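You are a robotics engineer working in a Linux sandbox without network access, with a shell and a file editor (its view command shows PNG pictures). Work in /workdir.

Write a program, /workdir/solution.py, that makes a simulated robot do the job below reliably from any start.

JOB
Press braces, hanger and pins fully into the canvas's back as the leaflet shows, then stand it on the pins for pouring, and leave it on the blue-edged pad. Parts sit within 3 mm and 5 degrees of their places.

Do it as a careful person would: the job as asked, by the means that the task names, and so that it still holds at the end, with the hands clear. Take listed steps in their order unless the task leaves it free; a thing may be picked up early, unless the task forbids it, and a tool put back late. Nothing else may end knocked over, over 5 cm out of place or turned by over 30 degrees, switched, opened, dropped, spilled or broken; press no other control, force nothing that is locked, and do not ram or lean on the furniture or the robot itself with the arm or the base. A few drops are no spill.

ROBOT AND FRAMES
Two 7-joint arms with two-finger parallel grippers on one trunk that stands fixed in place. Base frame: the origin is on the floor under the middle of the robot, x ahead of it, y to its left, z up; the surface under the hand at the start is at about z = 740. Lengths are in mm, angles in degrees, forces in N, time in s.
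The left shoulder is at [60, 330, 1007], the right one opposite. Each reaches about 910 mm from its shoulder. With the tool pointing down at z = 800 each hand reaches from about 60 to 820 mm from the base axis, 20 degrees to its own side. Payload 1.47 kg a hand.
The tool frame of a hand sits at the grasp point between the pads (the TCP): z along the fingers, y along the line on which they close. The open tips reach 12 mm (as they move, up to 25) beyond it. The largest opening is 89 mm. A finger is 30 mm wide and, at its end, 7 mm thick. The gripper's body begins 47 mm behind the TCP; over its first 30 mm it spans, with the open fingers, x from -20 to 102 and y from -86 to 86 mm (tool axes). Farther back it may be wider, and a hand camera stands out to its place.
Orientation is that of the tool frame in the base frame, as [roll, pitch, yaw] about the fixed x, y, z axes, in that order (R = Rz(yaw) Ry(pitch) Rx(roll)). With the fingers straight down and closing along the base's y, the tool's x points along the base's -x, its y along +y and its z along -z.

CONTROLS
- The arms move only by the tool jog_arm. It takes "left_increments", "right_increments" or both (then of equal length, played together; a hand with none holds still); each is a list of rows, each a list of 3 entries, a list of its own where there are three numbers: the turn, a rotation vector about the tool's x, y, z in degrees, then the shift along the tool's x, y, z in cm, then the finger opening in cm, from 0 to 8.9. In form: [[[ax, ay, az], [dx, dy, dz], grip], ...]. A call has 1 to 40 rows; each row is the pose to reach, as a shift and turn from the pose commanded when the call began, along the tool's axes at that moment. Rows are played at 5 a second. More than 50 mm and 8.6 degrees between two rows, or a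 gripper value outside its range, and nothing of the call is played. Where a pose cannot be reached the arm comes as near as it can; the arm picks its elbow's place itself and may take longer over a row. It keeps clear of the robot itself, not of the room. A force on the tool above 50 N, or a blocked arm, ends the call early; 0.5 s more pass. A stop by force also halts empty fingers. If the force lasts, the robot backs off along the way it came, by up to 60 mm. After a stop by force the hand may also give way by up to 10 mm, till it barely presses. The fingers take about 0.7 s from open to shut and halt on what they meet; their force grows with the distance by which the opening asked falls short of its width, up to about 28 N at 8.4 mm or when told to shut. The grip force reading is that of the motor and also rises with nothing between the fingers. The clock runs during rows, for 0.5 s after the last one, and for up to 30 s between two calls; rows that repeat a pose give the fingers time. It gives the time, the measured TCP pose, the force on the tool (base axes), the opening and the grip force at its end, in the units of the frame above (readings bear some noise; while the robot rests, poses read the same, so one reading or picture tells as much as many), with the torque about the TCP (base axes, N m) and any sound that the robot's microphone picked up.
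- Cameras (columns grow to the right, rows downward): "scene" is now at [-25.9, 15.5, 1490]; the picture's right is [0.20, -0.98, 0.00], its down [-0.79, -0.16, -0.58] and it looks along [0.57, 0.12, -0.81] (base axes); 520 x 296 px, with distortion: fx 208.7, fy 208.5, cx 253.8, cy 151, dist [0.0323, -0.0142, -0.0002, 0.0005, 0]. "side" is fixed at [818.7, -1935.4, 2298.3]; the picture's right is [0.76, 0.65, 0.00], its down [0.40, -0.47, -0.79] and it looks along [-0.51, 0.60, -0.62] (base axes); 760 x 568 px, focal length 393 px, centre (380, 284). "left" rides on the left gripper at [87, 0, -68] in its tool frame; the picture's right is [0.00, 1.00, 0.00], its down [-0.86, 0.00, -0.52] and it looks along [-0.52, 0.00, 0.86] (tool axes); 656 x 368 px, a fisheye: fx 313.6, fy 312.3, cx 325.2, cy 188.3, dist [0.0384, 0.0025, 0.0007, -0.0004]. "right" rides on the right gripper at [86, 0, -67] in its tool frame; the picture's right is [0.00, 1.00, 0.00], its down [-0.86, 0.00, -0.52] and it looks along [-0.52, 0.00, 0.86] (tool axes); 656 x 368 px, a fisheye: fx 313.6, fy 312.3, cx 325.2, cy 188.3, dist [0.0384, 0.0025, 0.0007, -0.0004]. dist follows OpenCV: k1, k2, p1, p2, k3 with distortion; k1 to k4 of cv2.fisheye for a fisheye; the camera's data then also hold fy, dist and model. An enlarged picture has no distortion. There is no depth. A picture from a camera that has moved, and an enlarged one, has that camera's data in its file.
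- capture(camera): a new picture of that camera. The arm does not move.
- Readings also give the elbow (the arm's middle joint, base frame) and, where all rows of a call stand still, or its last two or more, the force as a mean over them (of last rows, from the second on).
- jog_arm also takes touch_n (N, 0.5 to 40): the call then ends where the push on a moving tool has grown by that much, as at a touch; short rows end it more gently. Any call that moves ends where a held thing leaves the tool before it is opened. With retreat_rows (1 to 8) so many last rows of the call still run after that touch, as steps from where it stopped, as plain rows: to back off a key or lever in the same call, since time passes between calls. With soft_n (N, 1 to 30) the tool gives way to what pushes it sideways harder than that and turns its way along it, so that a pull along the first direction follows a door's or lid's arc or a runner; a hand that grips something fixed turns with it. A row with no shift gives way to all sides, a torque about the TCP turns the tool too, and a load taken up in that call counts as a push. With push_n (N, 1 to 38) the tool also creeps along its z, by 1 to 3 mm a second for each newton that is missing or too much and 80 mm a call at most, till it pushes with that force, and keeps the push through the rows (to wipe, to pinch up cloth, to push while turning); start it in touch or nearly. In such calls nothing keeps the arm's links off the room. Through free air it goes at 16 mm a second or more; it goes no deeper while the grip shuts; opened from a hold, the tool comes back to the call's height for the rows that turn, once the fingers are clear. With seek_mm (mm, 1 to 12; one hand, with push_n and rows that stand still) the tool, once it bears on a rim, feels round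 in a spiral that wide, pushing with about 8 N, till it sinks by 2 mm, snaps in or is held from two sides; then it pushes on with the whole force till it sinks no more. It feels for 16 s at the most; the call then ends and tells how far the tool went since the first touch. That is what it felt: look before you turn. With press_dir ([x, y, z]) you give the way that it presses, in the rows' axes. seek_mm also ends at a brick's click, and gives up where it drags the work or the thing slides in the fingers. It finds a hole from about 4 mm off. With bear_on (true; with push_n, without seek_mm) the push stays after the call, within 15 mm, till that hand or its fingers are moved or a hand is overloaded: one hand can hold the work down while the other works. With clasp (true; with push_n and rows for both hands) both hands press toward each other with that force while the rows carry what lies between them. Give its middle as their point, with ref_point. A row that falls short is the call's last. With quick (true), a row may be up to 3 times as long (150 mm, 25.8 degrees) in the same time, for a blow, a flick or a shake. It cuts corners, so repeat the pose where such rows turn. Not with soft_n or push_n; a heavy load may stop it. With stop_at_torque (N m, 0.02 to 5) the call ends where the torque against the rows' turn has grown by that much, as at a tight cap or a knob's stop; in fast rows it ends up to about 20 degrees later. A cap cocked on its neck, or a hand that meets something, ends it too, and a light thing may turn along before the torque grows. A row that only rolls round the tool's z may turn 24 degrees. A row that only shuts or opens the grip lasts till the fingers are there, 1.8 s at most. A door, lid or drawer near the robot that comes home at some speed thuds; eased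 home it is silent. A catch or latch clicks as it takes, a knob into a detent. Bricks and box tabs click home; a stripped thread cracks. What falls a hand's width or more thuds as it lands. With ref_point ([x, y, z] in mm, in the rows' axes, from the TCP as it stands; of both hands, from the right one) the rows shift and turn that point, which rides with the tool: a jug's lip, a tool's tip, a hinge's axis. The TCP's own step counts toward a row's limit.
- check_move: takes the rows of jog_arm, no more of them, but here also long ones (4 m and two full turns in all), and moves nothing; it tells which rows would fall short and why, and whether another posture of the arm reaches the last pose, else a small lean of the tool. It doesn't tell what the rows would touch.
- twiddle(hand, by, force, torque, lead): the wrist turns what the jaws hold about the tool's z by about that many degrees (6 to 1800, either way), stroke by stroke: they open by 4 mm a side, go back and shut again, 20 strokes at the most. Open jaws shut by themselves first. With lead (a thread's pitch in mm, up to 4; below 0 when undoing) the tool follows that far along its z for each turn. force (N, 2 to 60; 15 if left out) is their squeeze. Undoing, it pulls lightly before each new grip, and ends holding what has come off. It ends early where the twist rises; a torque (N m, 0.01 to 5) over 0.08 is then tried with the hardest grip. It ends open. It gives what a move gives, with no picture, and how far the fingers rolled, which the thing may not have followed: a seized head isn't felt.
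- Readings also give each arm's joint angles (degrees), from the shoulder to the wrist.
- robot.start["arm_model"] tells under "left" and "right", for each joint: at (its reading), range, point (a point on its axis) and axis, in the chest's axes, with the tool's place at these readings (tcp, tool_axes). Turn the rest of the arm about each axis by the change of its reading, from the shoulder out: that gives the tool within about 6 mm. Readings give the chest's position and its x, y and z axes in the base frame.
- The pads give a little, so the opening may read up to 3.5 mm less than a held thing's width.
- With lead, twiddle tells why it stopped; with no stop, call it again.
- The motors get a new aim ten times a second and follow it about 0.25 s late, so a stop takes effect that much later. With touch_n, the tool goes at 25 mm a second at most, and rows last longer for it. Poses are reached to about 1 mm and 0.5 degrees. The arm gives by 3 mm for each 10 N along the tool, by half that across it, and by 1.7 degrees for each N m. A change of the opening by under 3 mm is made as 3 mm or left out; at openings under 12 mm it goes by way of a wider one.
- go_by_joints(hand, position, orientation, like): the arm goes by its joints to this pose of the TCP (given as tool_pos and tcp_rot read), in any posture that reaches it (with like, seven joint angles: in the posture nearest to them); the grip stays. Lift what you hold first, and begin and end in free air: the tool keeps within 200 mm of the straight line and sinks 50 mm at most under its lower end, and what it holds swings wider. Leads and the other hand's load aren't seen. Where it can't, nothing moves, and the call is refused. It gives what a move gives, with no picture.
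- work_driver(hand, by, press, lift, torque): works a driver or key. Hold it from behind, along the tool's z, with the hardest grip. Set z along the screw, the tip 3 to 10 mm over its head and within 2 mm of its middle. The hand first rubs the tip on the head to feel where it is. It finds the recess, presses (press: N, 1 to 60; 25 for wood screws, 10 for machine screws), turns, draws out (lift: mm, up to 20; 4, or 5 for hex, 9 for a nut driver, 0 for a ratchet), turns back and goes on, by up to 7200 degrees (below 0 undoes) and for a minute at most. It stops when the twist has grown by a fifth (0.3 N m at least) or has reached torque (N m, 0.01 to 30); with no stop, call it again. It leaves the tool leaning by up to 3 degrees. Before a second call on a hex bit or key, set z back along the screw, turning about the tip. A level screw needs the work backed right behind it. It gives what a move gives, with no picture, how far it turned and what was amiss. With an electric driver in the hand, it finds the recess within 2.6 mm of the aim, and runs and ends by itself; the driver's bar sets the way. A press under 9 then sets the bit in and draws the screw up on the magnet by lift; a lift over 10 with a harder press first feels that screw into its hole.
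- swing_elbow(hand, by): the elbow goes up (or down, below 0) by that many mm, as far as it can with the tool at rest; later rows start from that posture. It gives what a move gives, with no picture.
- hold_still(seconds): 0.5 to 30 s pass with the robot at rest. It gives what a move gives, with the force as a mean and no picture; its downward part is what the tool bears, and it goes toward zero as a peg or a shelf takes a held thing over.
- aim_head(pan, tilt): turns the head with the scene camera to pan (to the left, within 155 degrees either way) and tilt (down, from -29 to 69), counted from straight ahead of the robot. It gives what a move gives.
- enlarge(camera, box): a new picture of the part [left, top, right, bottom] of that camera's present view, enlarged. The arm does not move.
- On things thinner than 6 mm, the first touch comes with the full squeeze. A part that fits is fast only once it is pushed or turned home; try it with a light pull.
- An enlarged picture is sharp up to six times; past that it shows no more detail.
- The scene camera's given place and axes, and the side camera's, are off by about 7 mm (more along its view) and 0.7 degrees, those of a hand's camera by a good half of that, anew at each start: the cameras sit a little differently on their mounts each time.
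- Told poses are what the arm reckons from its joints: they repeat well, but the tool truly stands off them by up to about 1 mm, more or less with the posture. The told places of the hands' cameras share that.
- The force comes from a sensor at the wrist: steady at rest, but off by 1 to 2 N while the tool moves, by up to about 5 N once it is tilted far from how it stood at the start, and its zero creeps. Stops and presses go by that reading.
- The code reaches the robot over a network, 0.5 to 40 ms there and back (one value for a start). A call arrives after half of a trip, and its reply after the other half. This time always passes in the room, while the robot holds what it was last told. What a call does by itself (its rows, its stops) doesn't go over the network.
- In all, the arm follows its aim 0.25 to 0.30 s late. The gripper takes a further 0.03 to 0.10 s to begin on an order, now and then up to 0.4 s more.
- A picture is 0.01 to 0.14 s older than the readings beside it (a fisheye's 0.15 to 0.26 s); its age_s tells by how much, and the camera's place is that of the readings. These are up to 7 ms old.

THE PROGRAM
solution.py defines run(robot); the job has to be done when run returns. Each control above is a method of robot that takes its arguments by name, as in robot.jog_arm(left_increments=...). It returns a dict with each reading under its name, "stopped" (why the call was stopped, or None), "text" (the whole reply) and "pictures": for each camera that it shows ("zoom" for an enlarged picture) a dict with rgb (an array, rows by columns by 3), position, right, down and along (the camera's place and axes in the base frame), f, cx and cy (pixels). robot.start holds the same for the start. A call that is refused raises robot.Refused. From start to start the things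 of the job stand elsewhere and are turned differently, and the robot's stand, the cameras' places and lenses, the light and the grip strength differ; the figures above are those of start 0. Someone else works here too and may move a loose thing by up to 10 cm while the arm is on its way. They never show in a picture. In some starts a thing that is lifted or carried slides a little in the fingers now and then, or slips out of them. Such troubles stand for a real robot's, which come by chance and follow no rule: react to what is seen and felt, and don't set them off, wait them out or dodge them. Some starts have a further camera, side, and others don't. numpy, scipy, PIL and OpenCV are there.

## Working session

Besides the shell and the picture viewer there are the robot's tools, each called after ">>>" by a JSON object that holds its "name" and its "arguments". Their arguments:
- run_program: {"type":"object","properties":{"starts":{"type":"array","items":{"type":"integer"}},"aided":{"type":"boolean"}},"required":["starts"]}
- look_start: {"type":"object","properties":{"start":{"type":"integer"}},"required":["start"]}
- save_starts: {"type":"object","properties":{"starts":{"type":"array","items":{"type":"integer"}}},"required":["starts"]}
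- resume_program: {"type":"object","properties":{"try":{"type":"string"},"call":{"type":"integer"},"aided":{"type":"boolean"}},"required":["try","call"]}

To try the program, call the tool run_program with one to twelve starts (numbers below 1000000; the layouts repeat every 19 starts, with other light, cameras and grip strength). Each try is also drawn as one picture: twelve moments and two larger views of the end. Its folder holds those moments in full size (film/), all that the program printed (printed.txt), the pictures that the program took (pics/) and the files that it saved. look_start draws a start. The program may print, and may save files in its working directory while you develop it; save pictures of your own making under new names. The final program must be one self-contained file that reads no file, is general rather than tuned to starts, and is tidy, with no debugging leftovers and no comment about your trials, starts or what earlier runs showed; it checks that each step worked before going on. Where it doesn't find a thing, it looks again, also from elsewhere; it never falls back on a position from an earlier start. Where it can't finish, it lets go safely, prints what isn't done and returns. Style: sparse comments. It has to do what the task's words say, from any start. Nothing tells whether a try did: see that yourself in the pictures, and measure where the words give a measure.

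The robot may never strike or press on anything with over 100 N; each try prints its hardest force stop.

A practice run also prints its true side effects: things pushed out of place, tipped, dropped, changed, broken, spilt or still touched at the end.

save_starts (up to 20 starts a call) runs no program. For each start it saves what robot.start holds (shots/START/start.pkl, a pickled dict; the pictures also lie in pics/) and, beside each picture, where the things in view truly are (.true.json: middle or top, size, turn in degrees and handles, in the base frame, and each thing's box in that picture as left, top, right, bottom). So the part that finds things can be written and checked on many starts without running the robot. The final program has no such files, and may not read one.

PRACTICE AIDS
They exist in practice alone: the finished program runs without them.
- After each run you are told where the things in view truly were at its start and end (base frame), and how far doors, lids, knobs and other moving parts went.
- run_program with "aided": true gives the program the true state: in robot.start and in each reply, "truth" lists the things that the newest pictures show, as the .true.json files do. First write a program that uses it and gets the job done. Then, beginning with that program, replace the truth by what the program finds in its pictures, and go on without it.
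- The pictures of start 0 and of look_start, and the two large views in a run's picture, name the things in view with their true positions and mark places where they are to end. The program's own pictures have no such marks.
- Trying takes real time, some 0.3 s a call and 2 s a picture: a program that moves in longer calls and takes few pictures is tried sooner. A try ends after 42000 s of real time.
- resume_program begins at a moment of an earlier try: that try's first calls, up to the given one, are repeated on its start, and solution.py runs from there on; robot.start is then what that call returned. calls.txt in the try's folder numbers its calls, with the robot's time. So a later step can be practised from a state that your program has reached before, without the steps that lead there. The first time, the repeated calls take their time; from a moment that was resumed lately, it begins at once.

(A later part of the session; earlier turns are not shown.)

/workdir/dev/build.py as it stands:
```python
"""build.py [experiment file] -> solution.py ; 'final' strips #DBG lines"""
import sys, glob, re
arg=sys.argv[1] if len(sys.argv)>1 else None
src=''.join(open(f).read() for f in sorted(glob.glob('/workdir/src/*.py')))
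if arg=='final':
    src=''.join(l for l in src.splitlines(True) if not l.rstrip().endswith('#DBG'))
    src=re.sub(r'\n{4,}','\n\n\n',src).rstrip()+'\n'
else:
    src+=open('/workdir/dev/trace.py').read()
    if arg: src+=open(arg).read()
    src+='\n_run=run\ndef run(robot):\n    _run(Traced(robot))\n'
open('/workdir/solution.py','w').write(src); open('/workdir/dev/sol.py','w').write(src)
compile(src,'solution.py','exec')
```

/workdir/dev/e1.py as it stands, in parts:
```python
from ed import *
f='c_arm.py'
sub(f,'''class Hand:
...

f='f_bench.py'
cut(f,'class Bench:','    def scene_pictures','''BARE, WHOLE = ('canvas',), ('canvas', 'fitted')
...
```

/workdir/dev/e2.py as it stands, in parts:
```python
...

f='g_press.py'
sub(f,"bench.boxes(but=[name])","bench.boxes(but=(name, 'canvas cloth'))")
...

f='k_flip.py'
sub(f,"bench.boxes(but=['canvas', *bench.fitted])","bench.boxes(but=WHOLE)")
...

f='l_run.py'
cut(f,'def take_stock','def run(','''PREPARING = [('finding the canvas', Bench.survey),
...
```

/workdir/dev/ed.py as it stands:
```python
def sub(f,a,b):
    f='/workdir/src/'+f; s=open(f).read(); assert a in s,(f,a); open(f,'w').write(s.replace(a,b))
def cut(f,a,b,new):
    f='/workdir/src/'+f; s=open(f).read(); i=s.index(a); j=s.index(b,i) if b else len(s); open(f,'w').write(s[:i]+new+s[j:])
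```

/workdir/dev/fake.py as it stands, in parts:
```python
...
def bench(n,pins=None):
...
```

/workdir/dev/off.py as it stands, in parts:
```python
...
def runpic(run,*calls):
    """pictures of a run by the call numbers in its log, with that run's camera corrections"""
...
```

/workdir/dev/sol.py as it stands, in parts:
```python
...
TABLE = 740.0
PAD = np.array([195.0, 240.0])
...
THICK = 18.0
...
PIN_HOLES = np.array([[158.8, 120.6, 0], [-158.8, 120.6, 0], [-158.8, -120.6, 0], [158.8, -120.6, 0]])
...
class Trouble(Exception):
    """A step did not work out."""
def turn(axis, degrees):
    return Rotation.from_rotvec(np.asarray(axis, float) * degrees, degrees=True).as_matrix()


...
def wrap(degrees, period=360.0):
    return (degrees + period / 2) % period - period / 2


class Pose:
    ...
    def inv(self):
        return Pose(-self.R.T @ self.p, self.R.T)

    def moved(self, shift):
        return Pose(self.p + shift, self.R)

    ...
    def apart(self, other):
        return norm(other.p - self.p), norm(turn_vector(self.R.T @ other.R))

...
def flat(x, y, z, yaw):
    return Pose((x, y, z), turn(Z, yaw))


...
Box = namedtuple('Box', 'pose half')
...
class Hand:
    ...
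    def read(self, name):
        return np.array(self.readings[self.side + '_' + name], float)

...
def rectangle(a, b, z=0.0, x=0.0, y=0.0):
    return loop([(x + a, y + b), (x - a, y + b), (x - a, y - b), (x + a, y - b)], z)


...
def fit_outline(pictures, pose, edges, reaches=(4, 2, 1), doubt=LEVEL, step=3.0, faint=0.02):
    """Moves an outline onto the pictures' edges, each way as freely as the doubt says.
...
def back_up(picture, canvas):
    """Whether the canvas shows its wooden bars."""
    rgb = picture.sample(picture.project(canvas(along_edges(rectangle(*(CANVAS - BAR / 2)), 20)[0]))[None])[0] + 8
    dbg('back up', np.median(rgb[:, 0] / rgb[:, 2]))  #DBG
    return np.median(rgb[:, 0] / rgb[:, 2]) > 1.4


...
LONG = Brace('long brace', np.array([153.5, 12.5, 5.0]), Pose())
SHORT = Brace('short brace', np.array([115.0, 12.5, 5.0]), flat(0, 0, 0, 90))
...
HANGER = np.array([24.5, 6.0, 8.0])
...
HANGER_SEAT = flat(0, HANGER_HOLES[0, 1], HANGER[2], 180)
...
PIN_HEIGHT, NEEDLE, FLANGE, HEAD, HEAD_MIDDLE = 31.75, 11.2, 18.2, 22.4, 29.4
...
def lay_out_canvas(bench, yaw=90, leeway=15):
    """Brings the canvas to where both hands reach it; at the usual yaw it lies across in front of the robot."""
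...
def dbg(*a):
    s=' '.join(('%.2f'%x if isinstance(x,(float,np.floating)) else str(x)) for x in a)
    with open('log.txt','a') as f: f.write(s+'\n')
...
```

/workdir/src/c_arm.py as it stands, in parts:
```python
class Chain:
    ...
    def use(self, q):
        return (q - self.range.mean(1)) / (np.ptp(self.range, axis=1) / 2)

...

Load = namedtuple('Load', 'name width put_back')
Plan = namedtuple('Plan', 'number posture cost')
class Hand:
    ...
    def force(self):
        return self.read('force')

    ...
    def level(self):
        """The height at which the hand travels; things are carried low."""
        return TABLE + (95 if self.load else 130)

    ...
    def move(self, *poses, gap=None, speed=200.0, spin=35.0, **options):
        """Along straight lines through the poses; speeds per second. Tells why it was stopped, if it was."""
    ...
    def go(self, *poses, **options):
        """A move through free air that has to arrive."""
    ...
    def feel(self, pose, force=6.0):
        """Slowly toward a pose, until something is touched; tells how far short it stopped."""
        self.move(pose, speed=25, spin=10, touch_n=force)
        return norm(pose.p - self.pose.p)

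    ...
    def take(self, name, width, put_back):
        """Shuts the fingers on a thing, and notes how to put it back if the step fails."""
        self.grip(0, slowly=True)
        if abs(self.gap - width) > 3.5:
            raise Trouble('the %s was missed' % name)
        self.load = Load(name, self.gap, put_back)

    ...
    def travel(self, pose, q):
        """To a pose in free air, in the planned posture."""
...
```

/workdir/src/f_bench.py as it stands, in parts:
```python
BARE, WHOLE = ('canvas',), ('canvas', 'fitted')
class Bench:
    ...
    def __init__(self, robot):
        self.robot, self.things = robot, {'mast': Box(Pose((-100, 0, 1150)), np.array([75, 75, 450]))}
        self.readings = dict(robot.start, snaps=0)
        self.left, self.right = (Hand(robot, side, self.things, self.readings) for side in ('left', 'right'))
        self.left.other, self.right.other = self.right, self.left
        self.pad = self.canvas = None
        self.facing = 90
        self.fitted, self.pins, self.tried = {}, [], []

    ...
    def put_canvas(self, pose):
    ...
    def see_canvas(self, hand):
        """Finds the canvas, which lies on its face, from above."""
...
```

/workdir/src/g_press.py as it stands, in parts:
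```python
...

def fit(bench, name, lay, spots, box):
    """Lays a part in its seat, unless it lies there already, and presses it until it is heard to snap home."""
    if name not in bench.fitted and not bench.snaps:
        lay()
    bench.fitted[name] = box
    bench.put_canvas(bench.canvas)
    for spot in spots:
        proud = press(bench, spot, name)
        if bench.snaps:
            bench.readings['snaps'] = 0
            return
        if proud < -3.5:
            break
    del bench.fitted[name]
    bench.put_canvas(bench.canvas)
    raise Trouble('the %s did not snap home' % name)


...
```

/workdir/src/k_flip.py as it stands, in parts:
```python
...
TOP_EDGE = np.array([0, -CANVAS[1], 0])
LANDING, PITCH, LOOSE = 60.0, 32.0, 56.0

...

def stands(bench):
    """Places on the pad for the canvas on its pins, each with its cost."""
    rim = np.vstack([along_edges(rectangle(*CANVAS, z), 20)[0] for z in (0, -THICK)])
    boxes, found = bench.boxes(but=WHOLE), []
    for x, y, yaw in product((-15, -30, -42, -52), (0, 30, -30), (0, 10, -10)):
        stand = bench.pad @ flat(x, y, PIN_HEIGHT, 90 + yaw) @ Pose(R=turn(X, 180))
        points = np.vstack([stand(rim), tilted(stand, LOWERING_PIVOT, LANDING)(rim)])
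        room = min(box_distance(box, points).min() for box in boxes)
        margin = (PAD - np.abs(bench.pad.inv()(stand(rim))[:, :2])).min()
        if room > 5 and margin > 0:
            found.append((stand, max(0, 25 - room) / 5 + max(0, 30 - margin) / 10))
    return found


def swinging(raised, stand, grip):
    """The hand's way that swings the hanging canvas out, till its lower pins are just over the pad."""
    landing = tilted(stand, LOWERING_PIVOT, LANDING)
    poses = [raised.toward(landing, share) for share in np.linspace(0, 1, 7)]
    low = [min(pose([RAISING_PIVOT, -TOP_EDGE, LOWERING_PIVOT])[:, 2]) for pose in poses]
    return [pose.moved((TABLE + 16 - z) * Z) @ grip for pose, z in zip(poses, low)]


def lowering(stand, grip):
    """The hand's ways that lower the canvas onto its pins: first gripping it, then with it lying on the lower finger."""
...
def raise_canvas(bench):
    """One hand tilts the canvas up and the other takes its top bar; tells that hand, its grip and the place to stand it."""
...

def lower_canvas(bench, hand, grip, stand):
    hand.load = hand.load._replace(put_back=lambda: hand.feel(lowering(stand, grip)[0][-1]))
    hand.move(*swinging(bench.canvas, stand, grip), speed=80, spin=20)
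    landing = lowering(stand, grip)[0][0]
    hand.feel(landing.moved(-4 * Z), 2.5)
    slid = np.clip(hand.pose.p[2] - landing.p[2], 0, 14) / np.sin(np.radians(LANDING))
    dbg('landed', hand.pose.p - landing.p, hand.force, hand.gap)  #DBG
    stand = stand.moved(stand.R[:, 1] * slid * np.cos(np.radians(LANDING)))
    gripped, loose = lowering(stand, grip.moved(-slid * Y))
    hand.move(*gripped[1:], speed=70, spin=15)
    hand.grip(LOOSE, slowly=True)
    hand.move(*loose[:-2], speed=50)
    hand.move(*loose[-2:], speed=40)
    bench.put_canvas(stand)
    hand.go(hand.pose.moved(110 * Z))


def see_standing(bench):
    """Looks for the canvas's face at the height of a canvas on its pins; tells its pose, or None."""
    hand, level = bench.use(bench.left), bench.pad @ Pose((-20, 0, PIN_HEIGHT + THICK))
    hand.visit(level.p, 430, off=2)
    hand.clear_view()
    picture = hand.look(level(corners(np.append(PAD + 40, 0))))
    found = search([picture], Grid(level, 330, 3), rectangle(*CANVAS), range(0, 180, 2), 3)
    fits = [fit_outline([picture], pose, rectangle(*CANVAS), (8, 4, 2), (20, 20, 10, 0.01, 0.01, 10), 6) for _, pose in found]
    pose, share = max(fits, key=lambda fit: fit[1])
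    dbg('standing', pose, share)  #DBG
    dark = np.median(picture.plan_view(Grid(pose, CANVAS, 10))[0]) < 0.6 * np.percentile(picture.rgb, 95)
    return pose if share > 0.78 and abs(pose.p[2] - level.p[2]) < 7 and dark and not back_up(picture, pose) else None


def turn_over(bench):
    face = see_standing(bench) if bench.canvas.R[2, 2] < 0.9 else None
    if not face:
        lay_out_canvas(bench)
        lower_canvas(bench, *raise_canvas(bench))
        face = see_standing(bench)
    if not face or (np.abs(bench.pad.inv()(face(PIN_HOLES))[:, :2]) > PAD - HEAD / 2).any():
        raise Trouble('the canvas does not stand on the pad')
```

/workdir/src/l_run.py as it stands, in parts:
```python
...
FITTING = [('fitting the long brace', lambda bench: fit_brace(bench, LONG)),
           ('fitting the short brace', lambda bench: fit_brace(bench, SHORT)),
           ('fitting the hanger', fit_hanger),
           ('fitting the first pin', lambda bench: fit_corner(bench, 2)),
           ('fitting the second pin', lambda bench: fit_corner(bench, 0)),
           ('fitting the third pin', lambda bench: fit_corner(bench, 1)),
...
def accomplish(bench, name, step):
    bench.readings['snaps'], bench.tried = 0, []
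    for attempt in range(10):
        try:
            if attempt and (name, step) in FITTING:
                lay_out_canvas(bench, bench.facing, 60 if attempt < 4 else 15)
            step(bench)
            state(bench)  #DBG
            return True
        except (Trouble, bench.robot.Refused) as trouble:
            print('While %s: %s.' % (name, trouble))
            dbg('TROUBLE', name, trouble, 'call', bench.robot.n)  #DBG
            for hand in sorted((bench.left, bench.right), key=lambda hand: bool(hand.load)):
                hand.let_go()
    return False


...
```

```bash
cd /workdir && cat src/i_hanger.py src/j_pins.py
```

```text
LENGTH, WIDTH = 2 * HANGER[:2]
HANGER_CORNERS = np.vstack([corners(HANGER * (1, 1, 0.5)) - Z * HANGER[2] / 2, [(x, 0, -HANGER[2] - PRONG) for x in (19, -19)]])


def see_hanger(bench):
    """Finds the loose hanger; tells the way in which it lies, and that way's frame."""
    bench.things.pop('loose hanger', None)
    for hand, area, pictures in bench.see_small_parts():
        for place in find_brass(pictures, area):
            close = []
            for slants in ((0, 15, 30), (30, 45, 15)):
                hand.visit(place, 170, slants, off=6)
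                close.append(hand.look(place, 62))
            found = find_hanger(close, place)
            dbg('hanger', place, found and found[1], true(bench.robot, 'sawtooth hanger'))  #DBG
            if found:
                lie, ground = found
                floor = TABLE + CLOTH * bench.over_canvas(ground.p)
                if ground.p[2] < floor + 4 and lies_level(ground):
                    ground, _ = fit_outline(close, flat(*ground.p[:2], floor, ground.yaw), lie.edges, (1.5, 0.8), step=1)
                bench.things['loose hanger'] = Box(ground @ Pose((0, np.mean(lie.sides), 6)), np.array([24.5, 8, 6]))
                return lie, ground
    raise Trouble('the hanger was not found')


def end_grips(ground, leans, rolls):
    options = []
    for azimuth, lean, roll, offset in product((90, -90), leans, rolls, (0, 8, -8)):
        rise = 1.2 + (15 - abs(offset)) * np.sin(np.radians(abs(lean))) + 0.55 * abs(roll)
        grip = pinch(rise * Z, tool_axes(azimuth, lean) @ turn(X, roll), LENGTH, 0) @ Pose((offset, 0, 0))
        options.append(('loose hanger', ground, grip, LENGTH, abs(offset) / 8 + abs(lean) / 10 + abs(roll) / 2))
    return options


def cross_grips(lie, ground):
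    width = np.ptp(lie.sides)
    return [('loose hanger', ground, pinch(np.array([x, np.mean(lie.sides), 1.2]), tool_axes(azimuth), width, 0), width, 4)
            for azimuth in (0, 180) for x in (9, -9, 19, -19, 29, -29)]


def take_hanger(bench, hand, lie, ground, grip, width):
    """Grips the hanger, starting from above the grip; tells its pose in the hand."""
    hand.grip(width + 11)
    hand.go((ground @ grip).moved(40 * Z))
    picture = hand.look(ground(6 * Z), 40)
    seen, share = fit_outline([picture], ground, lie.edges, (2, 1), (2, 2, 0.01, 0.01, 0.01, 4), 1)
    dbg('take hanger', seen, share)  #DBG
    if share < 0.23:
        raise Trouble('the hanger is not where it was')
    pinch_at(hand, ground @ grip, width, 'hanger')
    del bench.things['loose hanger']
    held = hand.pose.inv() @ ground @ lie.hanger
    held.p[1] = 0
    hand.go(hand.pose.moved(40 * Z), speed=100)
    return held


def pick_hanger(bench):
    """Takes the hanger by its ends in the upright right hand, after laying it elsewhere if need be; tells its pose there."""
    for _ in range(4):
        lie, ground = see_hanger(bench)
        choice = lies_level(ground) and approach(bench, bench.use(bench.right), end_grips(ground, [0], [0]))
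        if choice:
            return take_hanger(bench, bench.right, lie, *choice[1:])
        grips = end_grips(ground, (0, 12, -12, 25, -25, 38, -38), (0, 6, -6)) + cross_grips(lie, ground)
        for hand in (bench.right, bench.left):
            choice = approach(bench, bench.use(hand), grips)
            if choice:
                put_aside(bench, hand, take_hanger(bench, hand, lie, *choice[1:])(HANGER_CORNERS))
                break
        else:
            drag_clear(bench, 'loose hanger', ground([(x, 0, lie.height) for x in (0, 19, -19)]))
    raise Trouble('the hanger could not be picked up')


def held_hanger(hand, held):
    """Looks at the hanger in the left hand; tells its pose there."""
    picture, pose = hand.look(hand.pose(held.p), 34), hand.pose @ held
    a, b, c = HANGER - 0.1
    x = a * np.sign(held.R[0, 0])
    end = [(x, b, 0), (x, b, -c), (x, -b, -c), (x, -b, 0)]
    seen, share = refit([picture], pose, rectangle(a, b) + list(zip(end, end[1:])), [(x, 0, 0) for x in (0, 3, -3, 6, -6)],
                        (2, 1, 0.5), (3, 0.5, 2, 0.5, 3, 0.5), 0.8)
    dbg('held hanger', hand.pose.inv() @ seen, share)  #DBG
    if share < 0.6:
        raise Trouble('the hanger has shifted in the fingers')
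    return hand.pose.inv() @ seen @ flat(0, 0, 0, 180 * (toothed(picture, seen) < -0.1))


def toothed(picture, hanger):
    """Above zero if the teeth are on the side that the hanger's y points to."""
    x = np.arange(-11.4, 11.5, 0.2)
    wave = np.exp(2j * np.pi * x / 5.7)
    swings = []
    for side in (1, -1):
        points = np.stack(np.broadcast_arrays(x, side * np.array([[4.6], [5.0], [5.4]]), 0), -1)
        rgb = np.log(picture.sample(picture.project(hanger(points))) + 12).mean(0)
        swings.append(norm(np.abs(wave @ (rgb - rgb.mean(0)))) / len(x))
    dbg('teeth', swings)  #DBG
    return swings[0] - swings[1]


def hand_over(bench, held):
    """The left hand takes the hanger from the right one, from behind; tells its pose in the left hand."""
    left, right = bench.left, bench.right
    grip = pinch(np.array([6.0, 0, 0]), tool_axes(180), WIDTH, 6.5)
    head_on = held.R[2, 2] > 0.5
    if head_on and held.R[0, 1] < 0:
        held = held @ flat(0, 0, 0, 180)
    for yaw, roll in product((0, 25, -25, 50, -50), (90, 80, 100) if head_on else (45, 60, 30)):
        hanger = Pose(bench.canvas.p + (140 if head_on else 75) * Z, turn(Z, 180 + yaw) @ turn(X, roll))
        give, take = hanger @ held.inv(), hanger @ grip
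        ways = [[pose @ Pose(-Z * back) for back in (90, 0)] for pose in (give, take)]
        plans = [hand.plan([way], gap=70, fingers=True) for hand, way in zip((right, left), ways)]
        if all(plans):
            break
    else:
        raise Trouble('the hands cannot meet')
    dbg('hand over', roll, yaw, plans)  #DBG
    right.travel(ways[0][0], plans[0].posture)
    left.travel(ways[1][0], plans[1].posture)
    left.grip(WIDTH + 14)
    right.go(give)
    hanger, pictures = right.pose @ held, []
    for back in (60, 25):
        left.go(hanger @ grip @ Pose(-Z * back))
        pictures.append(left.look(hanger.p, 34))
    sides = [((-20, y, 0), (20, y, 0)) for y in (HANGER[1], -HANGER[1])]
    seen, share = refit(pictures, hanger, sides, [(0, y, 0) for y in (0, 3, -3)], (2, 1, 0.5), (0.01, 3, 1, 0.01, 0.01, 1), 0.8)
    teeth = sum(toothed(picture, seen) for picture in pictures)
    dbg('offered', hanger, seen, share, true(bench.robot, 'sawtooth hanger'))  #DBG
    if share < 0.45:
        raise Trouble('the hanger has shifted in the fingers')
    left.go(seen @ grip @ Pose(-Z * 14))
    if left.feel(seen @ grip, 4) > 2.5:
        raise Trouble('the hanger was not handed over')
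    held = left.pose.inv() @ seen @ flat(0, 0, 0, 180 * (teeth < 0))
    left.take('hanger', WIDTH, lambda: put_aside(bench, left, held(HANGER_CORNERS)))
    right.grip(LENGTH + 14)
    right.go(right.pose @ Pose(-Z * 90), speed=100)
    return held


def lay_hanger(bench):
    hand = bench.left
    held = hand_over(bench, pick_hanger(bench))
    bench.use(hand)

    def height():
        return (hand.pose @ held).p[2] - BACK - HANGER[2]

    for _ in range(5):
        held = held_hanger(hand, held)
        goal = bench.canvas @ HANGER_SEAT @ held.inv()
        hand.begin([[goal.moved(-30 * bench.canvas.R[:, 1]) @ Pose((-35, 0, -45)), goal]], skip=BARE)
        if not bench.check_holes(hand.look(bench.canvas(HANGER_HOLES), 70), HANGER_HOLES):
            bench.see_canvas(hand)
            continue
        held = held_hanger(hand, held)
        goal = bench.canvas @ HANGER_SEAT @ held.inv()
        hand.go(goal.moved(12 * Z))
        hand.settle(goal.moved(12 * Z), 2)
        hand.feel(goal.moved(1.5 * Z), 4)
        dbg('lay', height(), hand.force)  #DBG
        if height() > 4:
            wiggle(hand, bench.canvas(HANGER_SEAT.p), 4, 2.2, 1.5)
            dbg('wiggled', height(), hand.force)  #DBG
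        if height() < 4:
            hand.push(4, [hand.pose] * 4, soft_n=1)
            dbg('pushed', height(), hand.force, lowest_finger(hand.pose, WIDTH) - BACK)  #DBG
            hand.shift(Z * max(1.5, BACK + 2 - lowest_finger(hand.pose, WIDTH)))
            return hand.release(35)
        hand.go(hand.pose.moved(25 * Z), speed=50)
    raise Trouble('the hanger did not go into its holes')


def fit_hanger(bench):
    fit(bench, 'hanger', lambda: lay_hanger(bench), HANGER_SEAT([(x, 0, 0) for x in (0, 19, -19)]),
        Box(HANGER_SEAT @ Pose(-Z * HANGER[2] / 2), HANGER * (1, 1, 0.5)))


SLANTS = (65, 55)


def head_grips(pin, slants=SLANTS):
    """Pinches on a pin's head from which it can be set upright: (pose in the pin's frame, width, cost)."""
    down = -pin.R[2]
    if down[2] > 0.85:
        return []
    if down[2] < -0.85:
        rolls = [(a, 0) for a in range(0, 360, 20)]
    else:
        rolls = [(bearing(down) + a, abs(a) / 6) for a in (0, 8, -8, 16, -16)]
    return [(pinch(Z * HEAD_MIDDLE, tool_axes(roll, slant), HEAD, depth) @ Pose((-ahead, 0, 0)), HEAD, cost + extra + (slant < 60))
            for roll, cost in rolls for slant in slants for ahead, depth, extra in ((6, 7, 0), (9, 5.5, 1.5))]


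def held_by(grip):
    """A pin's pose in a hand that pinches its head, with the pin's y on the line on which the fingers close."""
    return grip.inv() @ flat(0, 0, 0, bearing(grip.R[:, 1]) + 90)


def any_grips(pin):
    """Grips that are good enough to lay a pin elsewhere: across its head, or from its head to its point."""
    toward, length = bearing(pin.R[:, 2]), PIN_HEIGHT + NEEDLE
    kinds = [(a + b, HEAD_MIDDLE, HEAD, depth, 10, abs(b) / 10 + (7 - depth) / 3)
             for a in (0, 180) for b in (0, 18, -18) for depth in (7, 4)]
    kinds += [(a + b, 1.5, FLANGE, depth, 5, 2 + abs(b) / 10 + (7 - depth) / 3) for a in (0, 180) for b in (0, 18, -18) for depth in (7, 3)]
    leans = ((0, 0), (0, 1), (0, -1), (20, 0.8), (-20, -0.8))
    if abs(pin.R[2, 2]) < 0.17:
        kinds += [(a + b, PIN_HEIGHT - length / 2, length, 7, 8, 2 + abs(b) / 4) for a in (90, -90) for b in (0, 8, -8)]
    if pin.R[2, 2] < -0.85:
        kinds, leans = [(a, 2, FLANGE, 8, 0, 0) for a in range(0, 360, 30)], ((30, 0), (-30, 0))
    grips = []
    for azimuth, middle, width, depth, reach, cost in kinds:
        for lean, offset in leans:
            pose = pinch(pin(Z * middle), tool_axes(toward + azimuth, lean), width, depth) @ Pose((offset * reach, 0, 0))
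            grips.append((pin.inv() @ pose, width, cost + abs(offset) / 2 + abs(lean) / 10))
    return grips


@contextmanager
def block_held(bench, hand, pin):
    """Bears down on the block beside a pin that sticks in it, where that best keeps the block from tipping."""
    block = bench.things['block'].pose
    poses, costs, socket = [], [], block.inv()(pin.p)[:2]
    for spot in product(range(-40, 41, 10), range(-75, 76, 10)):
        leverage = np.max(np.abs(spot - socket) / (BLOCK[:2] - np.sign(spot - socket) * spot))
        place = block((*spot, BLOCK[2]))
        for a, lean, spin in product((0, 35, -35), (0, 15, 30), (0, 50, -50, 100, -100)):
            poses.append(pinch(place + lean / 4 * Z, tool_axes(bearing(place - hand.shoulder) + a, lean) @ turn(Z, spin), 0, 0))
            costs.append(6 * leverage + lean / 30)
    balls = np.vstack([finger_balls(0), body_balls(0)])
    room = ball_room(balls, poses, [Box(Pose(pin.p + 120 * Z), np.array([1, 1, 120]))])
    costs += np.maximum(0, 45 - room) / 8 + 99 * (ball_room(balls, poses, bench.boxes(but='block')) < 5)
    best = np.argsort(costs)[:1200:6]
    ways = [[poses[k] @ Pose(-60 * Z), poses[k]] for k in best]
    hand.other.park()
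    hand.grip(0)
    pose = ways[hand.begin(ways, [costs[k] + bench.worn(poses[k]) / 2 for k in best])][1]
    dbg('hold block', pose, block.inv()(pose(tip(0) * Z)), socket)  #DBG
    bench.tried.append(pose)
    hand.go(pose @ Pose(-18 * Z), pose.moved(12 * Z), speed=80)
    hand.feel(pose.moved(-12 * Z), 3)
    for force in (15, 30):
        hand.push(force, [hand.pose] * 10, soft_n=1)
    bench.things.update({'holder %d' % k: box for k, box in enumerate(hand.limbs())})
    try:
        yield
    finally:
        bench.forget('holder')
        hand.ease_off()
    hand.go(hand.pose @ Pose(-70 * Z))
    hand.park()


def grip_pin(bench, hand, name, pin, grip, width):
    """Grips a pin, starting from well above the grip; tells its pose in the hand."""
    pictures = []
    hand.grip(width + 9)
    for height in (70, 30):
        hand.go((pin @ grip).moved(height * Z))
        pictures.append(hand.look(pin_middle(pin), 36))
    seen, share = fit_pin(pictures, pin, (4, 4, 4, 6, 3, 0.01))
    dbg('take pin', pin_middle(pin), pin_middle(seen), pin.apart(seen), share, 'width', width, pin @ grip, seen(PIN_RIMS)[:, 2].min())  #DBG
    if share < 0.3 or norm(pin_middle(seen) - pin_middle(pin)) > 12:
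        raise Trouble('the pin is not where it was')
    floor, sight = pin(PIN_RIMS)[:, 2].min(), pin_middle(seen) - pictures[0].camera.p
    hovering = seen(PIN_RIMS)[:, 2].min() - (floor if floor > TABLE + 2.5 else TABLE)
    seen = seen.moved(-sight * hovering / sight[2])
    pose = seen @ grip
    pinch_at(hand, pose.moved(Z * max(0, TABLE + 1 - lowest_finger(pose, width))), width, 'pin')
    del bench.things[name]
    return hand.pose.inv() @ seen


def clings(hand, lift, lightest):
    """Lifts the held pin; tells whether a heavier thing comes with it."""
    hand.go(hand.pose.moved(lift * Z), speed=50)
    hand.wait()
    dbg('lifted', hand.force[2] - lightest)  #DBG
    return hand.force[2] < lightest


def take_pin(bench, hand, *choice):
    hand.wait()
    unloaded = hand.force[2]
    held = grip_pin(bench, hand, *choice)
    if clings(hand, 35, unloaded - 1.5):
        raise Trouble('something clings to the pin')
    return held


def sticks_in_block(bench, pin):
    point = np.append(pin(-Z * NEEDLE)[:2], TABLE + BLOCK[2])
    return pin.R[2, 2] > 0.75 and 'block' in bench.things and box_distance(bench.things['block'], point) < -4


def draw_out(bench, pin):
    """Pulls steadily at a pin that sticks in the block, and lays it on the table if it comes."""
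    hand = bench.right
    with block_held(bench, hand.other, pin):
        choice = approach(bench, hand, grips_on(bench, pin, head_grips))
        if not choice:
            raise Trouble('the pin in the block cannot be reached')
        grip_pin(bench, hand, *choice)
        start = hand.pose.p[2]
        for _ in range(14):
            hand.push(17, [hand.pose] * 40, Z)
            dbg('pull', hand.pose, hand.force, hand.other.force, hand.gap)  #DBG
            if hand.pose.p[2] > start + 25:
                break
        else:
            hand.push(1, [hand.pose] * 10, Z)
            return hand.release(50)
    return put_aside(bench, hand, held_pin(hand, held_by(choice[2]))(PIN_RIMS), (-86, 86))


def see_pins(bench):
    """Looks about until all pins are accounted for."""
    loose = len(PIN_HOLES) - sum(name.startswith('pin') for name in bench.fitted)
    if not any(len(bench.pins) >= loose for _ in bench.see_small_parts()) and not bench.pins:
        raise Trouble('no loose pin was found')


def grips_on(bench, pin, kind):
    return [('loose pin %d' % bench.pins.index(pin), pin, *grip) for grip in kind(pin)]


def pin_grips(bench, kind):
    """Grips on the loose pins; any that lie on the canvas come first."""
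    astray = [pin for pin in bench.pins if bench.over_canvas(pin_middle(pin), 20)]
    return [option for pin in astray or bench.pins for option in grips_on(bench, pin, kind)]


def move_pin(bench):
    """Lays one of the loose pins where there is room to grip it, or at least draws it out of its corner."""
    options = pin_grips(bench, any_grips)
    for hand in (bench.right, bench.left):
        choice = approach(bench, bench.use(hand), options)
        if choice:
            pitches = (65, -65) if choice[1].R[2, 2] < -0.85 else (0,)
            return put_aside(bench, hand, take_pin(bench, hand, *choice)(PIN_RIMS), pitches)
    name, pin = options[0][:2]
    return drag_clear(bench, name, [max(pin(PIN_RIMS), key=lambda point: point[2])])


def pick_pin(bench, slants):
    """Takes a pin in the right hand so that it can be set upright; tells its pose there."""
    for _ in range(5):
        stuck = [pin for pin in bench.pins if sticks_in_block(bench, pin)]
        choice = not stuck and approach(bench, bench.use(bench.right), pin_grips(bench, lambda pin: head_grips(pin, slants)))
        if choice:
            take_pin(bench, bench.right, *choice)
            return held_by(choice[2])
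        if stuck:
            draw_out(bench, stuck[0])
        else:
            move_pin(bench)
        see_pins(bench)
    raise Trouble('no pin could be picked up')


def held_pin(hand, held):
    """Looks at the pin in the hand, which shows all but its place along its axis; tells its pose there."""
    picture = hand.look(hand.pose(pin_middle(held)), 30)
    starts = [hand.pose @ held.swung(turn(Y, a), held(Z * HEAD_MIDDLE)) for a in (0, 9, -9, 18, -18, 30, -30, 45, -45)]
    seen, share = max((fit_pin([picture], s, (4, 0.7, 0.01, 1.5, 8, 0.01), 200) for s in starts), key=lambda fit: fit[1])
    dbg('held pin', held, hand.pose.inv() @ seen, share, hand.gap)  #DBG
    if share < 0.5:
        raise Trouble('the pin has shifted in the fingers')
    return hand.pose.inv() @ seen


def hole_ways(bench, hole, held):
    """Ways to bring a held pin home, each from where the camera sees the hole."""
    seats = [flat(*bench.canvas(hole), a) for a in range(0, 360, 15)]
    return [[seat @ Pose((-88, 0, NEEDLE + 32)) @ held.inv(), seat @ held.inv()] for seat in seats]


def slants_for(bench, hole):
    """The slants of the hand at which it reaches a hole with some to spare; the canvas is moved if there is none."""
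    hand = bench.right
    for yaw in (90, 180, 90):
        beyond = hole + 15 * heading(bearing(bench.canvas(hole) - hand.shoulder) - bench.canvas.yaw)
        helds = [pinch(Z * HEAD_MIDDLE, tool_axes(0, slant), HEAD, 7).inv() for slant in SLANTS]
        slants = [slant for slant, held in zip(SLANTS, helds) if hand.plan(hole_ways(bench, beyond, held), gap=HEAD)]
        dbg('slants', slants)  #DBG
        if slants:
            return slants
        lay_out_canvas(bench, yaw)
    raise Trouble('the hole is out of reach')


def stays_in(hand, unloaded):
    """Lifts the held pin off the canvas, unless its needle has taken hold; tells whether it has."""
    low = hand.pose
    if not clings(hand, 18, unloaded - 0.8):
        return False
    hand.feel(low.moved(-2 * Z), 4)
    return True


def start_pin(hand):
    for force, rows in ((8, 8), (12, 8), (1, 5)):
        hand.push(force, [hand.pose] * rows, soft_n=1)


def lay_pin(bench, hole):
    hand, slants = bench.right, slants_for(bench, hole)
    see_pins(bench)
    if any(norm(pin.p - bench.canvas(hole) - 5 * Z) < 8 and pin.R[2, 2] > 0.97 for pin in bench.pins):
        return bench.put_pins([])
    held = pick_pin(bench, slants)

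    def height():
        return (hand.pose @ held).p[2] - BACK

    for _ in range(6):
        held = held_pin(hand, held)
        ways = hole_ways(bench, hole, held)
        hand.begin(ways, [bench.exposure(way[0].p) for way in ways])
        picture = hand.look(bench.canvas(hole), 90)
        held = held_pin(hand, held)
        hide_pin(picture, hand.pose @ held, 1.3)
        if not bench.check_holes(picture, [hole]):
            bench.see_canvas(hand)
            continue
        goal, unloaded = flat(*bench.canvas(hole), (hand.pose @ held).yaw) @ held.inv(), hand.force[2]
        hand.go(goal.moved((NEEDLE + 25) * Z), goal.moved((NEEDLE + 9) * Z), speed=80)
        hand.settle(goal.moved((NEEDLE + 9) * Z), 2)
        hand.feel(goal.moved(-3 * Z), 3)
        touched = height()
        dbg('lay', height(), hand.force, goal.inv() @ hand.pose)  #DBG
        if 6 < touched < 13:
            if touched > 10:
                wiggle(hand, bench.canvas(hole), 2, 1.8)
                dbg('wiggled', height(), hand.force)  #DBG
            start_pin(hand)
            held = held_pin(hand, held)
            pin = hand.pose @ held
            dbg('set', pin.inv()(bench.canvas(hole)), np.degrees(np.arccos(pin.R[2, 2])))  #DBG
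            if height() < touched - 2 and pin.R[2, 2] > 0.98 and norm(pin.inv()(bench.canvas(hole))[:2]) < 3:
                return hand.release(45)
        else:
            held = held @ Pose((NEEDLE - 1 - touched) * Z)
        if stays_in(hand, unloaded):
            start_pin(hand)
            return hand.release(45)
    raise Trouble('the pin did not go into its hole')


def check_corners(bench):
    """Fits a pin at any corner that does not show a red head."""
    picture = bench.see_canvas(bench.left)
    red = redness(picture.rgb)
    for number, hole in enumerate(PIN_HOLES):
        head = picture.project(Grid(bench.canvas @ Pose(hole + Z * PIN_HEIGHT), 6, 1).points)
        dbg('corner', number, picture.shows(head).mean(), np.percentile(picture.sample(head, red), (20, 50, 80)))  #DBG
        if picture.shows(head).all() and np.percentile(picture.sample(head, red), 80) < 0.08:
            bench.fitted.pop('pin %d' % number, None)
            fit_corner(bench, number)


def fit_corner(bench, number):
    hole = PIN_HOLES[number]
    fit(bench, 'pin %d' % number, lambda: lay_pin(bench, hole), [hole + Z * PIN_HEIGHT] * 2,
        Box(Pose(hole + Z * PIN_HEIGHT / 2), np.array([HEAD, HEAD, PIN_HEIGHT]) / 2))
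```

```bash
cd /workdir/dev && cat > /tmp/e.py <<'EOF'
from ed import *
sub('c_arm.py',"Load = namedtuple('Load', 'name width put_back')","Load = namedtuple('Load', 'name width put_back unloaded')")
sub('c_arm.py',"""        self.grip(0, slowly=True)
        if abs(self.gap - width) > 3.5:
            raise Trouble('the %s was missed' % name)
        self.load = Load(name, self.gap, put_back)""","""        unloaded = self.force[2]
        self.grip(0, slowly=True)
        if abs(self.gap - width) > 3.5:
            raise Trouble('the %s was missed' % name)
        self.load = Load(name, self.gap, put_back, unloaded)""")
sub('k_flip.py',"LANDING, PITCH, LOOSE = 60.0, 32.0, 56.0","LANDING, PITCH, LOOSE, HANG = 60.0, 32.0, 56.0, 9.0")
sub('k_flip.py',"""def stands(bench):""","""def on_pins(x, y, yaw):
    return flat(x, y, TABLE + PIN_HEIGHT, yaw) @ Pose(R=turn(X, 180))


def on_pad(bench, stand):
    return bool((np.abs(bench.pad.inv()(stand(PIN_HOLES))[:, :2]) < PAD - HEAD / 2).all())


def stands(bench):""")
sub('k_flip.py',"stand = bench.pad @ flat(x, y, PIN_HEIGHT, 90 + yaw) @ Pose(R=turn(X, 180))","stand = on_pins(*bench.pad((x, y, 0))[:2], bench.pad.yaw + 90 + yaw)")
sub('k_flip.py',"for share in np.linspace(0, 1, 7)]\n    low","for share in np.linspace(0, 1, 9)]\n    low")
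sub('k_flip.py',"(TABLE + 16 - z)","(TABLE + HANG - z)")
cut('k_flip.py',"def lower_canvas(","def see_standing(",'''def swing_canvas(hand, way):
    """Follows a way with the hanging canvas, and takes a new grip wherever it has slid down onto the table."""
    load = hand.load
    for pose in way:
        hand.move(pose, speed=80, spin=20)
        dbg('swing', hand.force[2] - load.unloaded, hand.gap)  #DBG
        if hand.force[2] > load.unloaded - 1.8:
            hand.grip(THICK + 6)
            hand.move(pose.moved(-HANG * Z))
            hand.take(load.name, THICK, load.put_back)
            hand.load = load
            hand.move(pose)


def let_down(bench, hand, grip, stand):
    gripped, loose = lowering(stand, grip)
    hand.move(gripped[-1], speed=50, spin=10)
    hand.grip(LOOSE, slowly=True)
    hand.move(*loose[:-2], speed=50)
    hand.move(*loose[-2:], speed=40)
    bench.put_canvas(stand)
    hand.go(hand.pose.moved(110 * Z))


def lower_canvas(bench, hand, grip, stand):
    gripped, _ = lowering(stand, grip)
    hand.load = hand.load._replace(put_back=lambda: hand.feel(gripped[-1]))
    swing_canvas(hand, swinging(bench.canvas, stand, grip))
    hand.feel(gripped[0].moved(-4 * Z), 2.5)
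    slid = np.clip(hand.pose.p[2] - gripped[0].p[2], 0, HANG) / np.sin(np.radians(LANDING))
    dbg('landed', hand.pose.p - gripped[0].p, hand.force, hand.gap)  #DBG
    grip, stand = grip.moved(-slid * Y), stand.moved(stand.R[:, 1] * slid * np.cos(np.radians(LANDING)))
    hand.move(*lowering(stand, grip)[0][1:], speed=70, spin=15)
    let_down(bench, hand, grip, stand)


def shift_standing(bench):
    """Takes up the standing canvas's near bar the way it was let down, and draws it to a better place."""
    now, options, ways = bench.canvas, [], []
    for (stand, cost), grip in product(stands(bench), map(edge_grip, (0, 180))):
        (gripped, loose), (drawn, leaving) = lowering(now, grip), lowering(stand, grip)
        ways.append([loose[-1].moved(90 * Z), *loose[::-1], gripped[-1], drawn[-1], *leaving])
        options.append((grip, stand, cost + abs(now.inv()(stand.p)[0]) / 30 + now.apart(stand)[1] / 5))
    plans = [(hand, ways and hand.plan(ways, [cost for _, _, cost in options], LOOSE, WHOLE)) for hand in (bench.left, bench.right)]
    hand, plan = min(plans, key=lambda pair: pair[1].cost if pair[1] else np.inf)
    if not plan:
        raise Trouble('the standing canvas cannot be reached')
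    grip, stand, _ = options[plan.number]
    gripped, loose = lowering(now, grip)
    bench.use(hand).grip(LOOSE)
    hand.travel(ways[plan.number][0], plan.posture)
    hand.go(loose[-1], speed=100)
    if hand.feel(loose[-2], 4) > 4:
        raise Trouble('the fingers met something at the canvas')
    hand.move(*loose[-3::-1], gripped[-1], speed=50)
    hand.take('canvas', THICK, lambda: let_down(bench, hand, grip, now))
    hand.move(lowering(stand, grip)[0][-1].moved(3 * Z), speed=50, spin=10)
    let_down(bench, hand, grip, stand)


''')
sub('k_flip.py','''on its pins; tells its pose, or None."""''','''on its pins; tells whether it stands so."""''')
cut('k_flip.py',"    return pose if share > 0.78","        raise Trouble('the canvas does not stand on the pad')",'''    standing = share > 0.78 and abs(pose.p[2] - level.p[2]) < 7 and dark and not back_up(picture, pose)
    if standing:
        bench.put_canvas(on_pins(*pose.p[:2], 90 + wrap(pose.yaw - 90, 180)))
    return standing


def turn_over(bench):
    if bench.canvas.R[2, 2] > 0.9 or not see_standing(bench):
        lay_out_canvas(bench)
        lower_canvas(bench, *raise_canvas(bench))
    elif not on_pad(bench, bench.canvas):
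        shift_standing(bench)
    if not see_standing(bench) or not on_pad(bench, bench.canvas):
''')
sub('g_press.py','''def fit(bench, name, lay, spots, box):
    """Lays a part in its seat, unless it lies there already, and presses it until it is heard to snap home."""
    if name not in bench.fitted and not bench.snaps:
''','''def shows_in_seat(bench, box):
    """Whether a part's outline is seen where it belongs, as when it has fallen there from the hand."""
    picture = bench.see_canvas(bench.left)
    top = bench.canvas @ box.pose.moved((box.half[2] + 1) * Z)
    share = fit_outline([picture], top, rectangle(*box.half[:2]), (2.5, 1.2), (1, 1, 1, 0.01, 0.5, 0.5), 1.5)[1]
    dbg('in seat', share)  #DBG
    return share > 0.55


def fit(bench, name, lay, spots, box):
    """Lays a part in its seat, unless it lies there already, and presses it until it is heard to snap home."""
    if not (name in bench.fitted or bench.snaps or bench.attempt % 2 and shows_in_seat(bench, box)):
''')
sub('f_bench.py',"        self.facing = 90\n","        self.facing, self.attempt = 90, 0\n")
sub('l_run.py',"""    for attempt in range(10):
        try:
            if attempt and (name, step) in FITTING:
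                lay_out_canvas(bench, bench.facing, 60 if attempt < 4 else 15)""","""    for bench.attempt in range(10):
        try:
            if bench.attempt and (name, step) in FITTING:
                lay_out_canvas(bench, bench.facing, 60 if bench.attempt < 4 else 15)""")
EOF
./py /tmp/e.py && cd .. && tail -32 src/k_flip.py && cat dev/exp_drop.py dev/x.sh dev/off.py | head -120
```

```text
    hand.take('canvas', THICK, lambda: let_down(bench, hand, grip, now))
    hand.move(lowering(stand, grip)[0][-1].moved(3 * Z), speed=50, spin=10)
    let_down(bench, hand, grip, stand)


def see_standing(bench):
    """Looks for the canvas's face at the height of a canvas on its pins; tells whether it stands so."""
    hand, level = bench.use(bench.left), bench.pad @ Pose((-20, 0, PIN_HEIGHT + THICK))
    hand.visit(level.p, 430, off=2)
    hand.clear_view()
    picture = hand.look(level(corners(np.append(PAD + 40, 0))))
    found = search([picture], Grid(level, 330, 3), rectangle(*CANVAS), range(0, 180, 2), 3)
    fits = [fit_outline([picture], pose, rectangle(*CANVAS), (8, 4, 2), (20, 20, 10, 0.01, 0.01, 10), 6) for _, pose in found]
    pose, share = max(fits, key=lambda fit: fit[1])
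    dbg('standing', pose, share)  #DBG
    dark = np.median(picture.plan_view(Grid(pose, CANVAS, 10))[0]) < 0.6 * np.percentile(picture.rgb, 95)
    standing = share > 0.78 and abs(pose.p[2] - level.p[2]) < 7 and dark and not back_up(picture, pose)
    if standing:
        bench.put_canvas(on_pins(*pose.p[:2], 90 + wrap(pose.yaw - 90, 180)))
    return standing


def turn_over(bench):
    if bench.canvas.R[2, 2] > 0.9 or not see_standing(bench):
        lay_out_canvas(bench)
        lower_canvas(bench, *raise_canvas(bench))
    elif not on_pad(bench, bench.canvas):
        shift_standing(bench)
    if not see_standing(bench) or not on_pad(bench, bench.canvas):
        raise Trouble('the canvas does not stand on the pad')


# dev only: lets things fall at random places, to exercise the recoveries
_call=Hand.call
_rng=np.random.default_rng(int(_time.time()*1000)%2**31)
MEAN={'pin':1500,'hanger':700,'long brace':600,'short brace':500,'canvas':900}
LEFT={'pin':3,'hanger':1,'long brace':1,'short brace':1,'canvas':2}
def _dropping(self,name,**a):
    if self.load and LEFT[self.load.name] and name in('jog_arm','go_by_joints') and not any(k in a for k in('push_n','touch_n')) and not self.other.holding:
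        key=self.side+'_increments'
        L=norm(np.array(a['position'])-self.pose.p) if name!='jog_arm' else 10*np.linalg.norm(np.diff([[0,0,0]]+[r[1] for r in a[key]],axis=0),axis=1).sum()
        if _rng.random()<1-np.exp(-L/MEAN[self.load.name]):
            LEFT[self.load.name]-=1
            g=min(8.9,(self.gap+10)/10); still=lambda g:[[0,0,0],[0,0,0],g]
            if name=='jog_arm':
                rows=a[key][:_rng.integers(1,len(a[key])+1)]
                r=self.robot.jog_arm(**{key:rows})
            else: r=self.robot.go_by_joints(**a)
            dbg('INJECTED',self.load.name,r[self.side+'_tool_pos'],r[self.side+'_tcp_rot'])
            self.robot.jog_arm(**{key:[still(g)]*3})
            return _call(self,'jog_arm',**{key:[still(0)]*5})
    return _call(self,name,**a)
Hand.call=_dropping
#!/bin/bash
# x.sh statefile expfile
cd /workdir; cat "$@" > dev/exp_tmp.py; python3 dev/build.py dev/exp_tmp.py
import sys, glob, json, time
sys.path.insert(0,'/workdir/dev')
import sol
from sol import *
sol.dbg=lambda *a: print(*a)
def load(f,corr=Pose()):
    d=json.load(open(f[:-4]+'.json')); d['rgb']=cv2.imread(f)[:,:,::-1].copy(); p=Picture(d,corr); p.name=f; return p
def truth(n):
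    out={}
    for f in sorted(glob.glob('/workdir/shots/%d/pics/*.true.json'%(n%19))):
        for t in json.load(open(f))['things']:
            c=t.get('centre',t.get('top'))
            l=out.setdefault(t['name'],[])
            if not any(np.allclose(c,o[0]) for o in l): l.append((np.array(c),t['yaw'],t.get('tilt')))
    return out
SETS={int(d.split('start')[1]):sorted(glob.glob(d+'/pics/*zoom.png')) for d in glob.glob('/workdir/runs/00[67]_start*')}
def draw(p,pose=None,edges=(),im=None,col=(0,255,0),k=1):
    if im is None: im=cv2.resize(np.clip(p.rgb,0,255).astype(np.uint8)[:,:,::-1].copy(),None,fx=k,fy=k,interpolation=cv2.INTER_CUBIC)
    for e in edges:
        a,b=((p.project(pose(e))+0.5)*k-0.5)*16
        cv2.line(im,tuple(int(v) for v in a),tuple(int(v) for v in b),col,1,cv2.LINE_AA,4)
    return im
def mont(ims,cols,W=None,out='/workdir/dev/a.png'):
    if W: ims=[cv2.resize(i,None,fx=W/i.shape[1],fy=W/i.shape[1],interpolation=cv2.INTER_AREA) for i in ims]
    H=max(i.shape[0] for i in ims); W=max(i.shape[1] for i in ims)
    ims=[cv2.copyMakeBorder(i,0,H-i.shape[0],0,W-i.shape[1],0) for i in ims]
    while len(ims)%cols: ims.append(np.zeros_like(ims[0]))
    cv2.imwrite(out,np.vstack([np.hstack(ims[k:k+cols]) for k in range(0,len(ims),cols)]))
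def draw_pin(p,pin,im=None,col=(0,255,0)):
    E=[e for r,z in sol.PIN_PROFILE[1:-1] for e in loop([r*heading(a)[:2] for a in range(0,360,10)],z)]+[((0,0,0),(0,0,-NEEDLE))]
    return draw(p,pin,E,im,col)
class FH:
    def __init__(s,p,gap,corr): s.pose=p.told@MOUNT.inv(); s.gap=gap; s.correction=corr
def hide(p,gap,corr): Hand.hide_fingers(FH(p,gap,corr),p)

def runpic(run,*calls):
    """pictures of a run by the call numbers in its log, with that run's camera corrections"""
    import re
    d=(glob.glob('/workdir/runs/%s'%run) or glob.glob('/workdir/runs/%s*'%run))[0]
    lines=[l for l in open(d+'/log.txt') if ' pic ' in l and 'box' in l]
    files=sorted(glob.glob(d+'/pics/*zoom.png'),key=lambda f:int(f.split('/')[-1].split('_')[0]))[-len(lines):]
    st=sorted(glob.glob(d+'/state*.py'),key=lambda f:int(re.findall(r'state(\d+)',f)[0]))
    corr={}
    if st:
        for side,txt in re.findall(r'b\.(\w+)\.correction=(.*)',open(st[-1]).read()): corr[side]=eval(txt)
    out=[]
    for c in calls:
        k=[i for i,l in enumerate(lines) if l.startswith('  #%d pic'%c)][0]
        out.append(load(files[k],corr.get(re.findall(r"'camera': '(\w+)'",lines[k])[0],Pose())))
    return out
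```

```bash
cd /workdir && python3 dev/build.py && cat > /tmp/t.py <<'EOF'
from off import *
import re
sol.dbg=lambda *a:None
boxes={'long':Box(LONG.seat@Pose(-Z*5),LONG.half),'short':Box(SHORT.seat@Pose(-Z*5),SHORT.half),'hanger':Box(HANGER_SEAT @ Pose(-Z * HANGER[2] / 2), HANGER * (1, 1, 0.5)),'pin':Box(Pose(PIN_HOLES[2] + Z * PIN_HEIGHT / 2), np.array([HEAD, HEAD, PIN_HEIGHT]) / 2)}
res={}
for d in sorted(glob.glob('/workdir/runs/047_*')):
    L=open(d+'/log.txt').read().split('\n'); step=0; seen={}
    for i,l in enumerate(L):
        if l.startswith('STATE'): step=int(l.split()[2])
        if ' pic ' in l and L[i+1].startswith('canvas') and L[i+3].startswith('   ->') and step>=6 and seen.get(step,0)<1:
            seen[step]=1
            n=int(l.split()[0][1:]); v=[float(x) for x in re.findall(r'-?\d+\.\d*',L[i+3].split('>')[1])[:6]]
            p=runpic(d.split('/')[-1],n)[0]; c=flat(v[0],v[1],v[2],v[5])
            s=[fit_outline([p], c@b.pose.moved((b.half[2]+1)*Z), rectangle(*b.half[:2]), (2.5, 1.2), (1, 1, 1, 0.01, 0.5, 0.5), 1.5)[1] for b in boxes.values()]
            res.setdefault(step,[]).append(s)
for k in sorted(res):
    print('step',k)
    for name,col in zip(boxes,np.array(res[k]).T): print('  ',name,np.round(col,2).tolist())
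EOF
cd dev && ./py /tmp/t.py | head -50
```

```text
step 6
   long [0.41, 0.36, 0.39, 0.38, 0.38, 0.31, 0.36, 0.3, 0.37, 0.37, 0.41, 0.41]
   short [0.45, 0.42, 0.47, 0.46, 0.44, 0.39, 0.44, 0.37, 0.45, 0.43, 0.45, 0.46]
   hanger [0.32, 0.3, 0.32, 0.28, 0.26, 0.23, 0.28, 0.26, 0.31, 0.29, 0.25, 0.29]
   pin [0.32, 0.19, 0.17, 0.31, 0.29, 0.15, 0.17, 0.12, 0.2, 0.22, 0.22, 0.11]
step 7
   long [0.39, 0.86, 0.87, 0.88, 0.88, 0.88, 0.87, 0.87, 0.85, 0.87, 0.89, 0.87]
   short [0.43, 0.43, 0.47, 0.51, 0.48, 0.42, 0.43, 0.39, 0.49, 0.44, 0.49, 0.47]
   hanger [0.27, 0.31, 0.31, 0.34, 0.28, 0.27, 0.32, 0.27, 0.31, 0.29, 0.31, 0.35]
   pin [0.14, 0.18, 0.24, 0.26, 0.14, 0.12, 0.17, 0.3, 0.12, 0.13, 0.14, 0.2]
step 8
   long [0.81, 0.83, 0.83, 0.84, 0.84, 0.81, 0.82, 0.81, 0.83, 0.83, 0.82]
   short [0.85, 0.84, 0.87, 0.84, 0.86, 0.83, 0.82, 0.86, 0.83, 0.85, 0.83]
   hanger [0.29, 0.34, 0.32, 0.34, 0.33, 0.28, 0.27, 0.31, 0.3, 0.32, 0.34]
   pin [0.13, 0.23, 0.24, 0.22, 0.19, 0.11, 0.29, 0.12, 0.16, 0.12, 0.2]
step 9
   long [0.81]
   short [0.84]
   hanger [0.31]
   pin [0.14]
step 10
   long [0.81]
   short [0.84]
   hanger [0.73]
   pin [0.15]
step 12
   long [0.82, 0.82]
   short [0.84, 0.83]
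   hanger [0.82, 0.73]
   pin [0.36, 0.4]
step 13
   long [0.81, 0.82, 0.82]
   short [0.84, 0.81, 0.84]
   hanger [0.82, 0.73, 0.78]
   pin [0.36, 0.3, 0.33]
step 14
   long [0.81, 0.81, 0.83, 0.85, 0.85, 0.81, 0.82, 0.8, 0.83, 0.83, 0.82]
   short [0.84, 0.81, 0.84, 0.82, 0.83, 0.85, 0.81, 0.84, 0.83, 0.83, 0.82]
   hanger [0.82, 0.73, 0.8, 0.74, 0.8, 0.76, 0.67, 0.74, 0.7, 0.8, 0.8]
   pin [0.31, 0.31, 0.37, 0.42, 0.26, 0.32, 0.29, 0.35, 0.4, 0.41, 0.29]
step 15
   long [0.82, 0.81, 0.83, 0.84, 0.84, 0.82, 0.82, 0.8, 0.83, 0.83, 0.81]
   short [0.84, 0.81, 0.83, 0.82, 0.83, 0.84, 0.81, 0.84, 0.83, 0.83, 0.83]
   hanger [0.82, 0.68, 0.76, 0.72, 0.81, 0.73, 0.71, 0.67, 0.7, 0.78, 0.82]
   pin [0.23, 0.28, 0.39, 0.4, 0.37, 0.31, 0.3, 0.35, 0.41, 0.37, 0.3]
```

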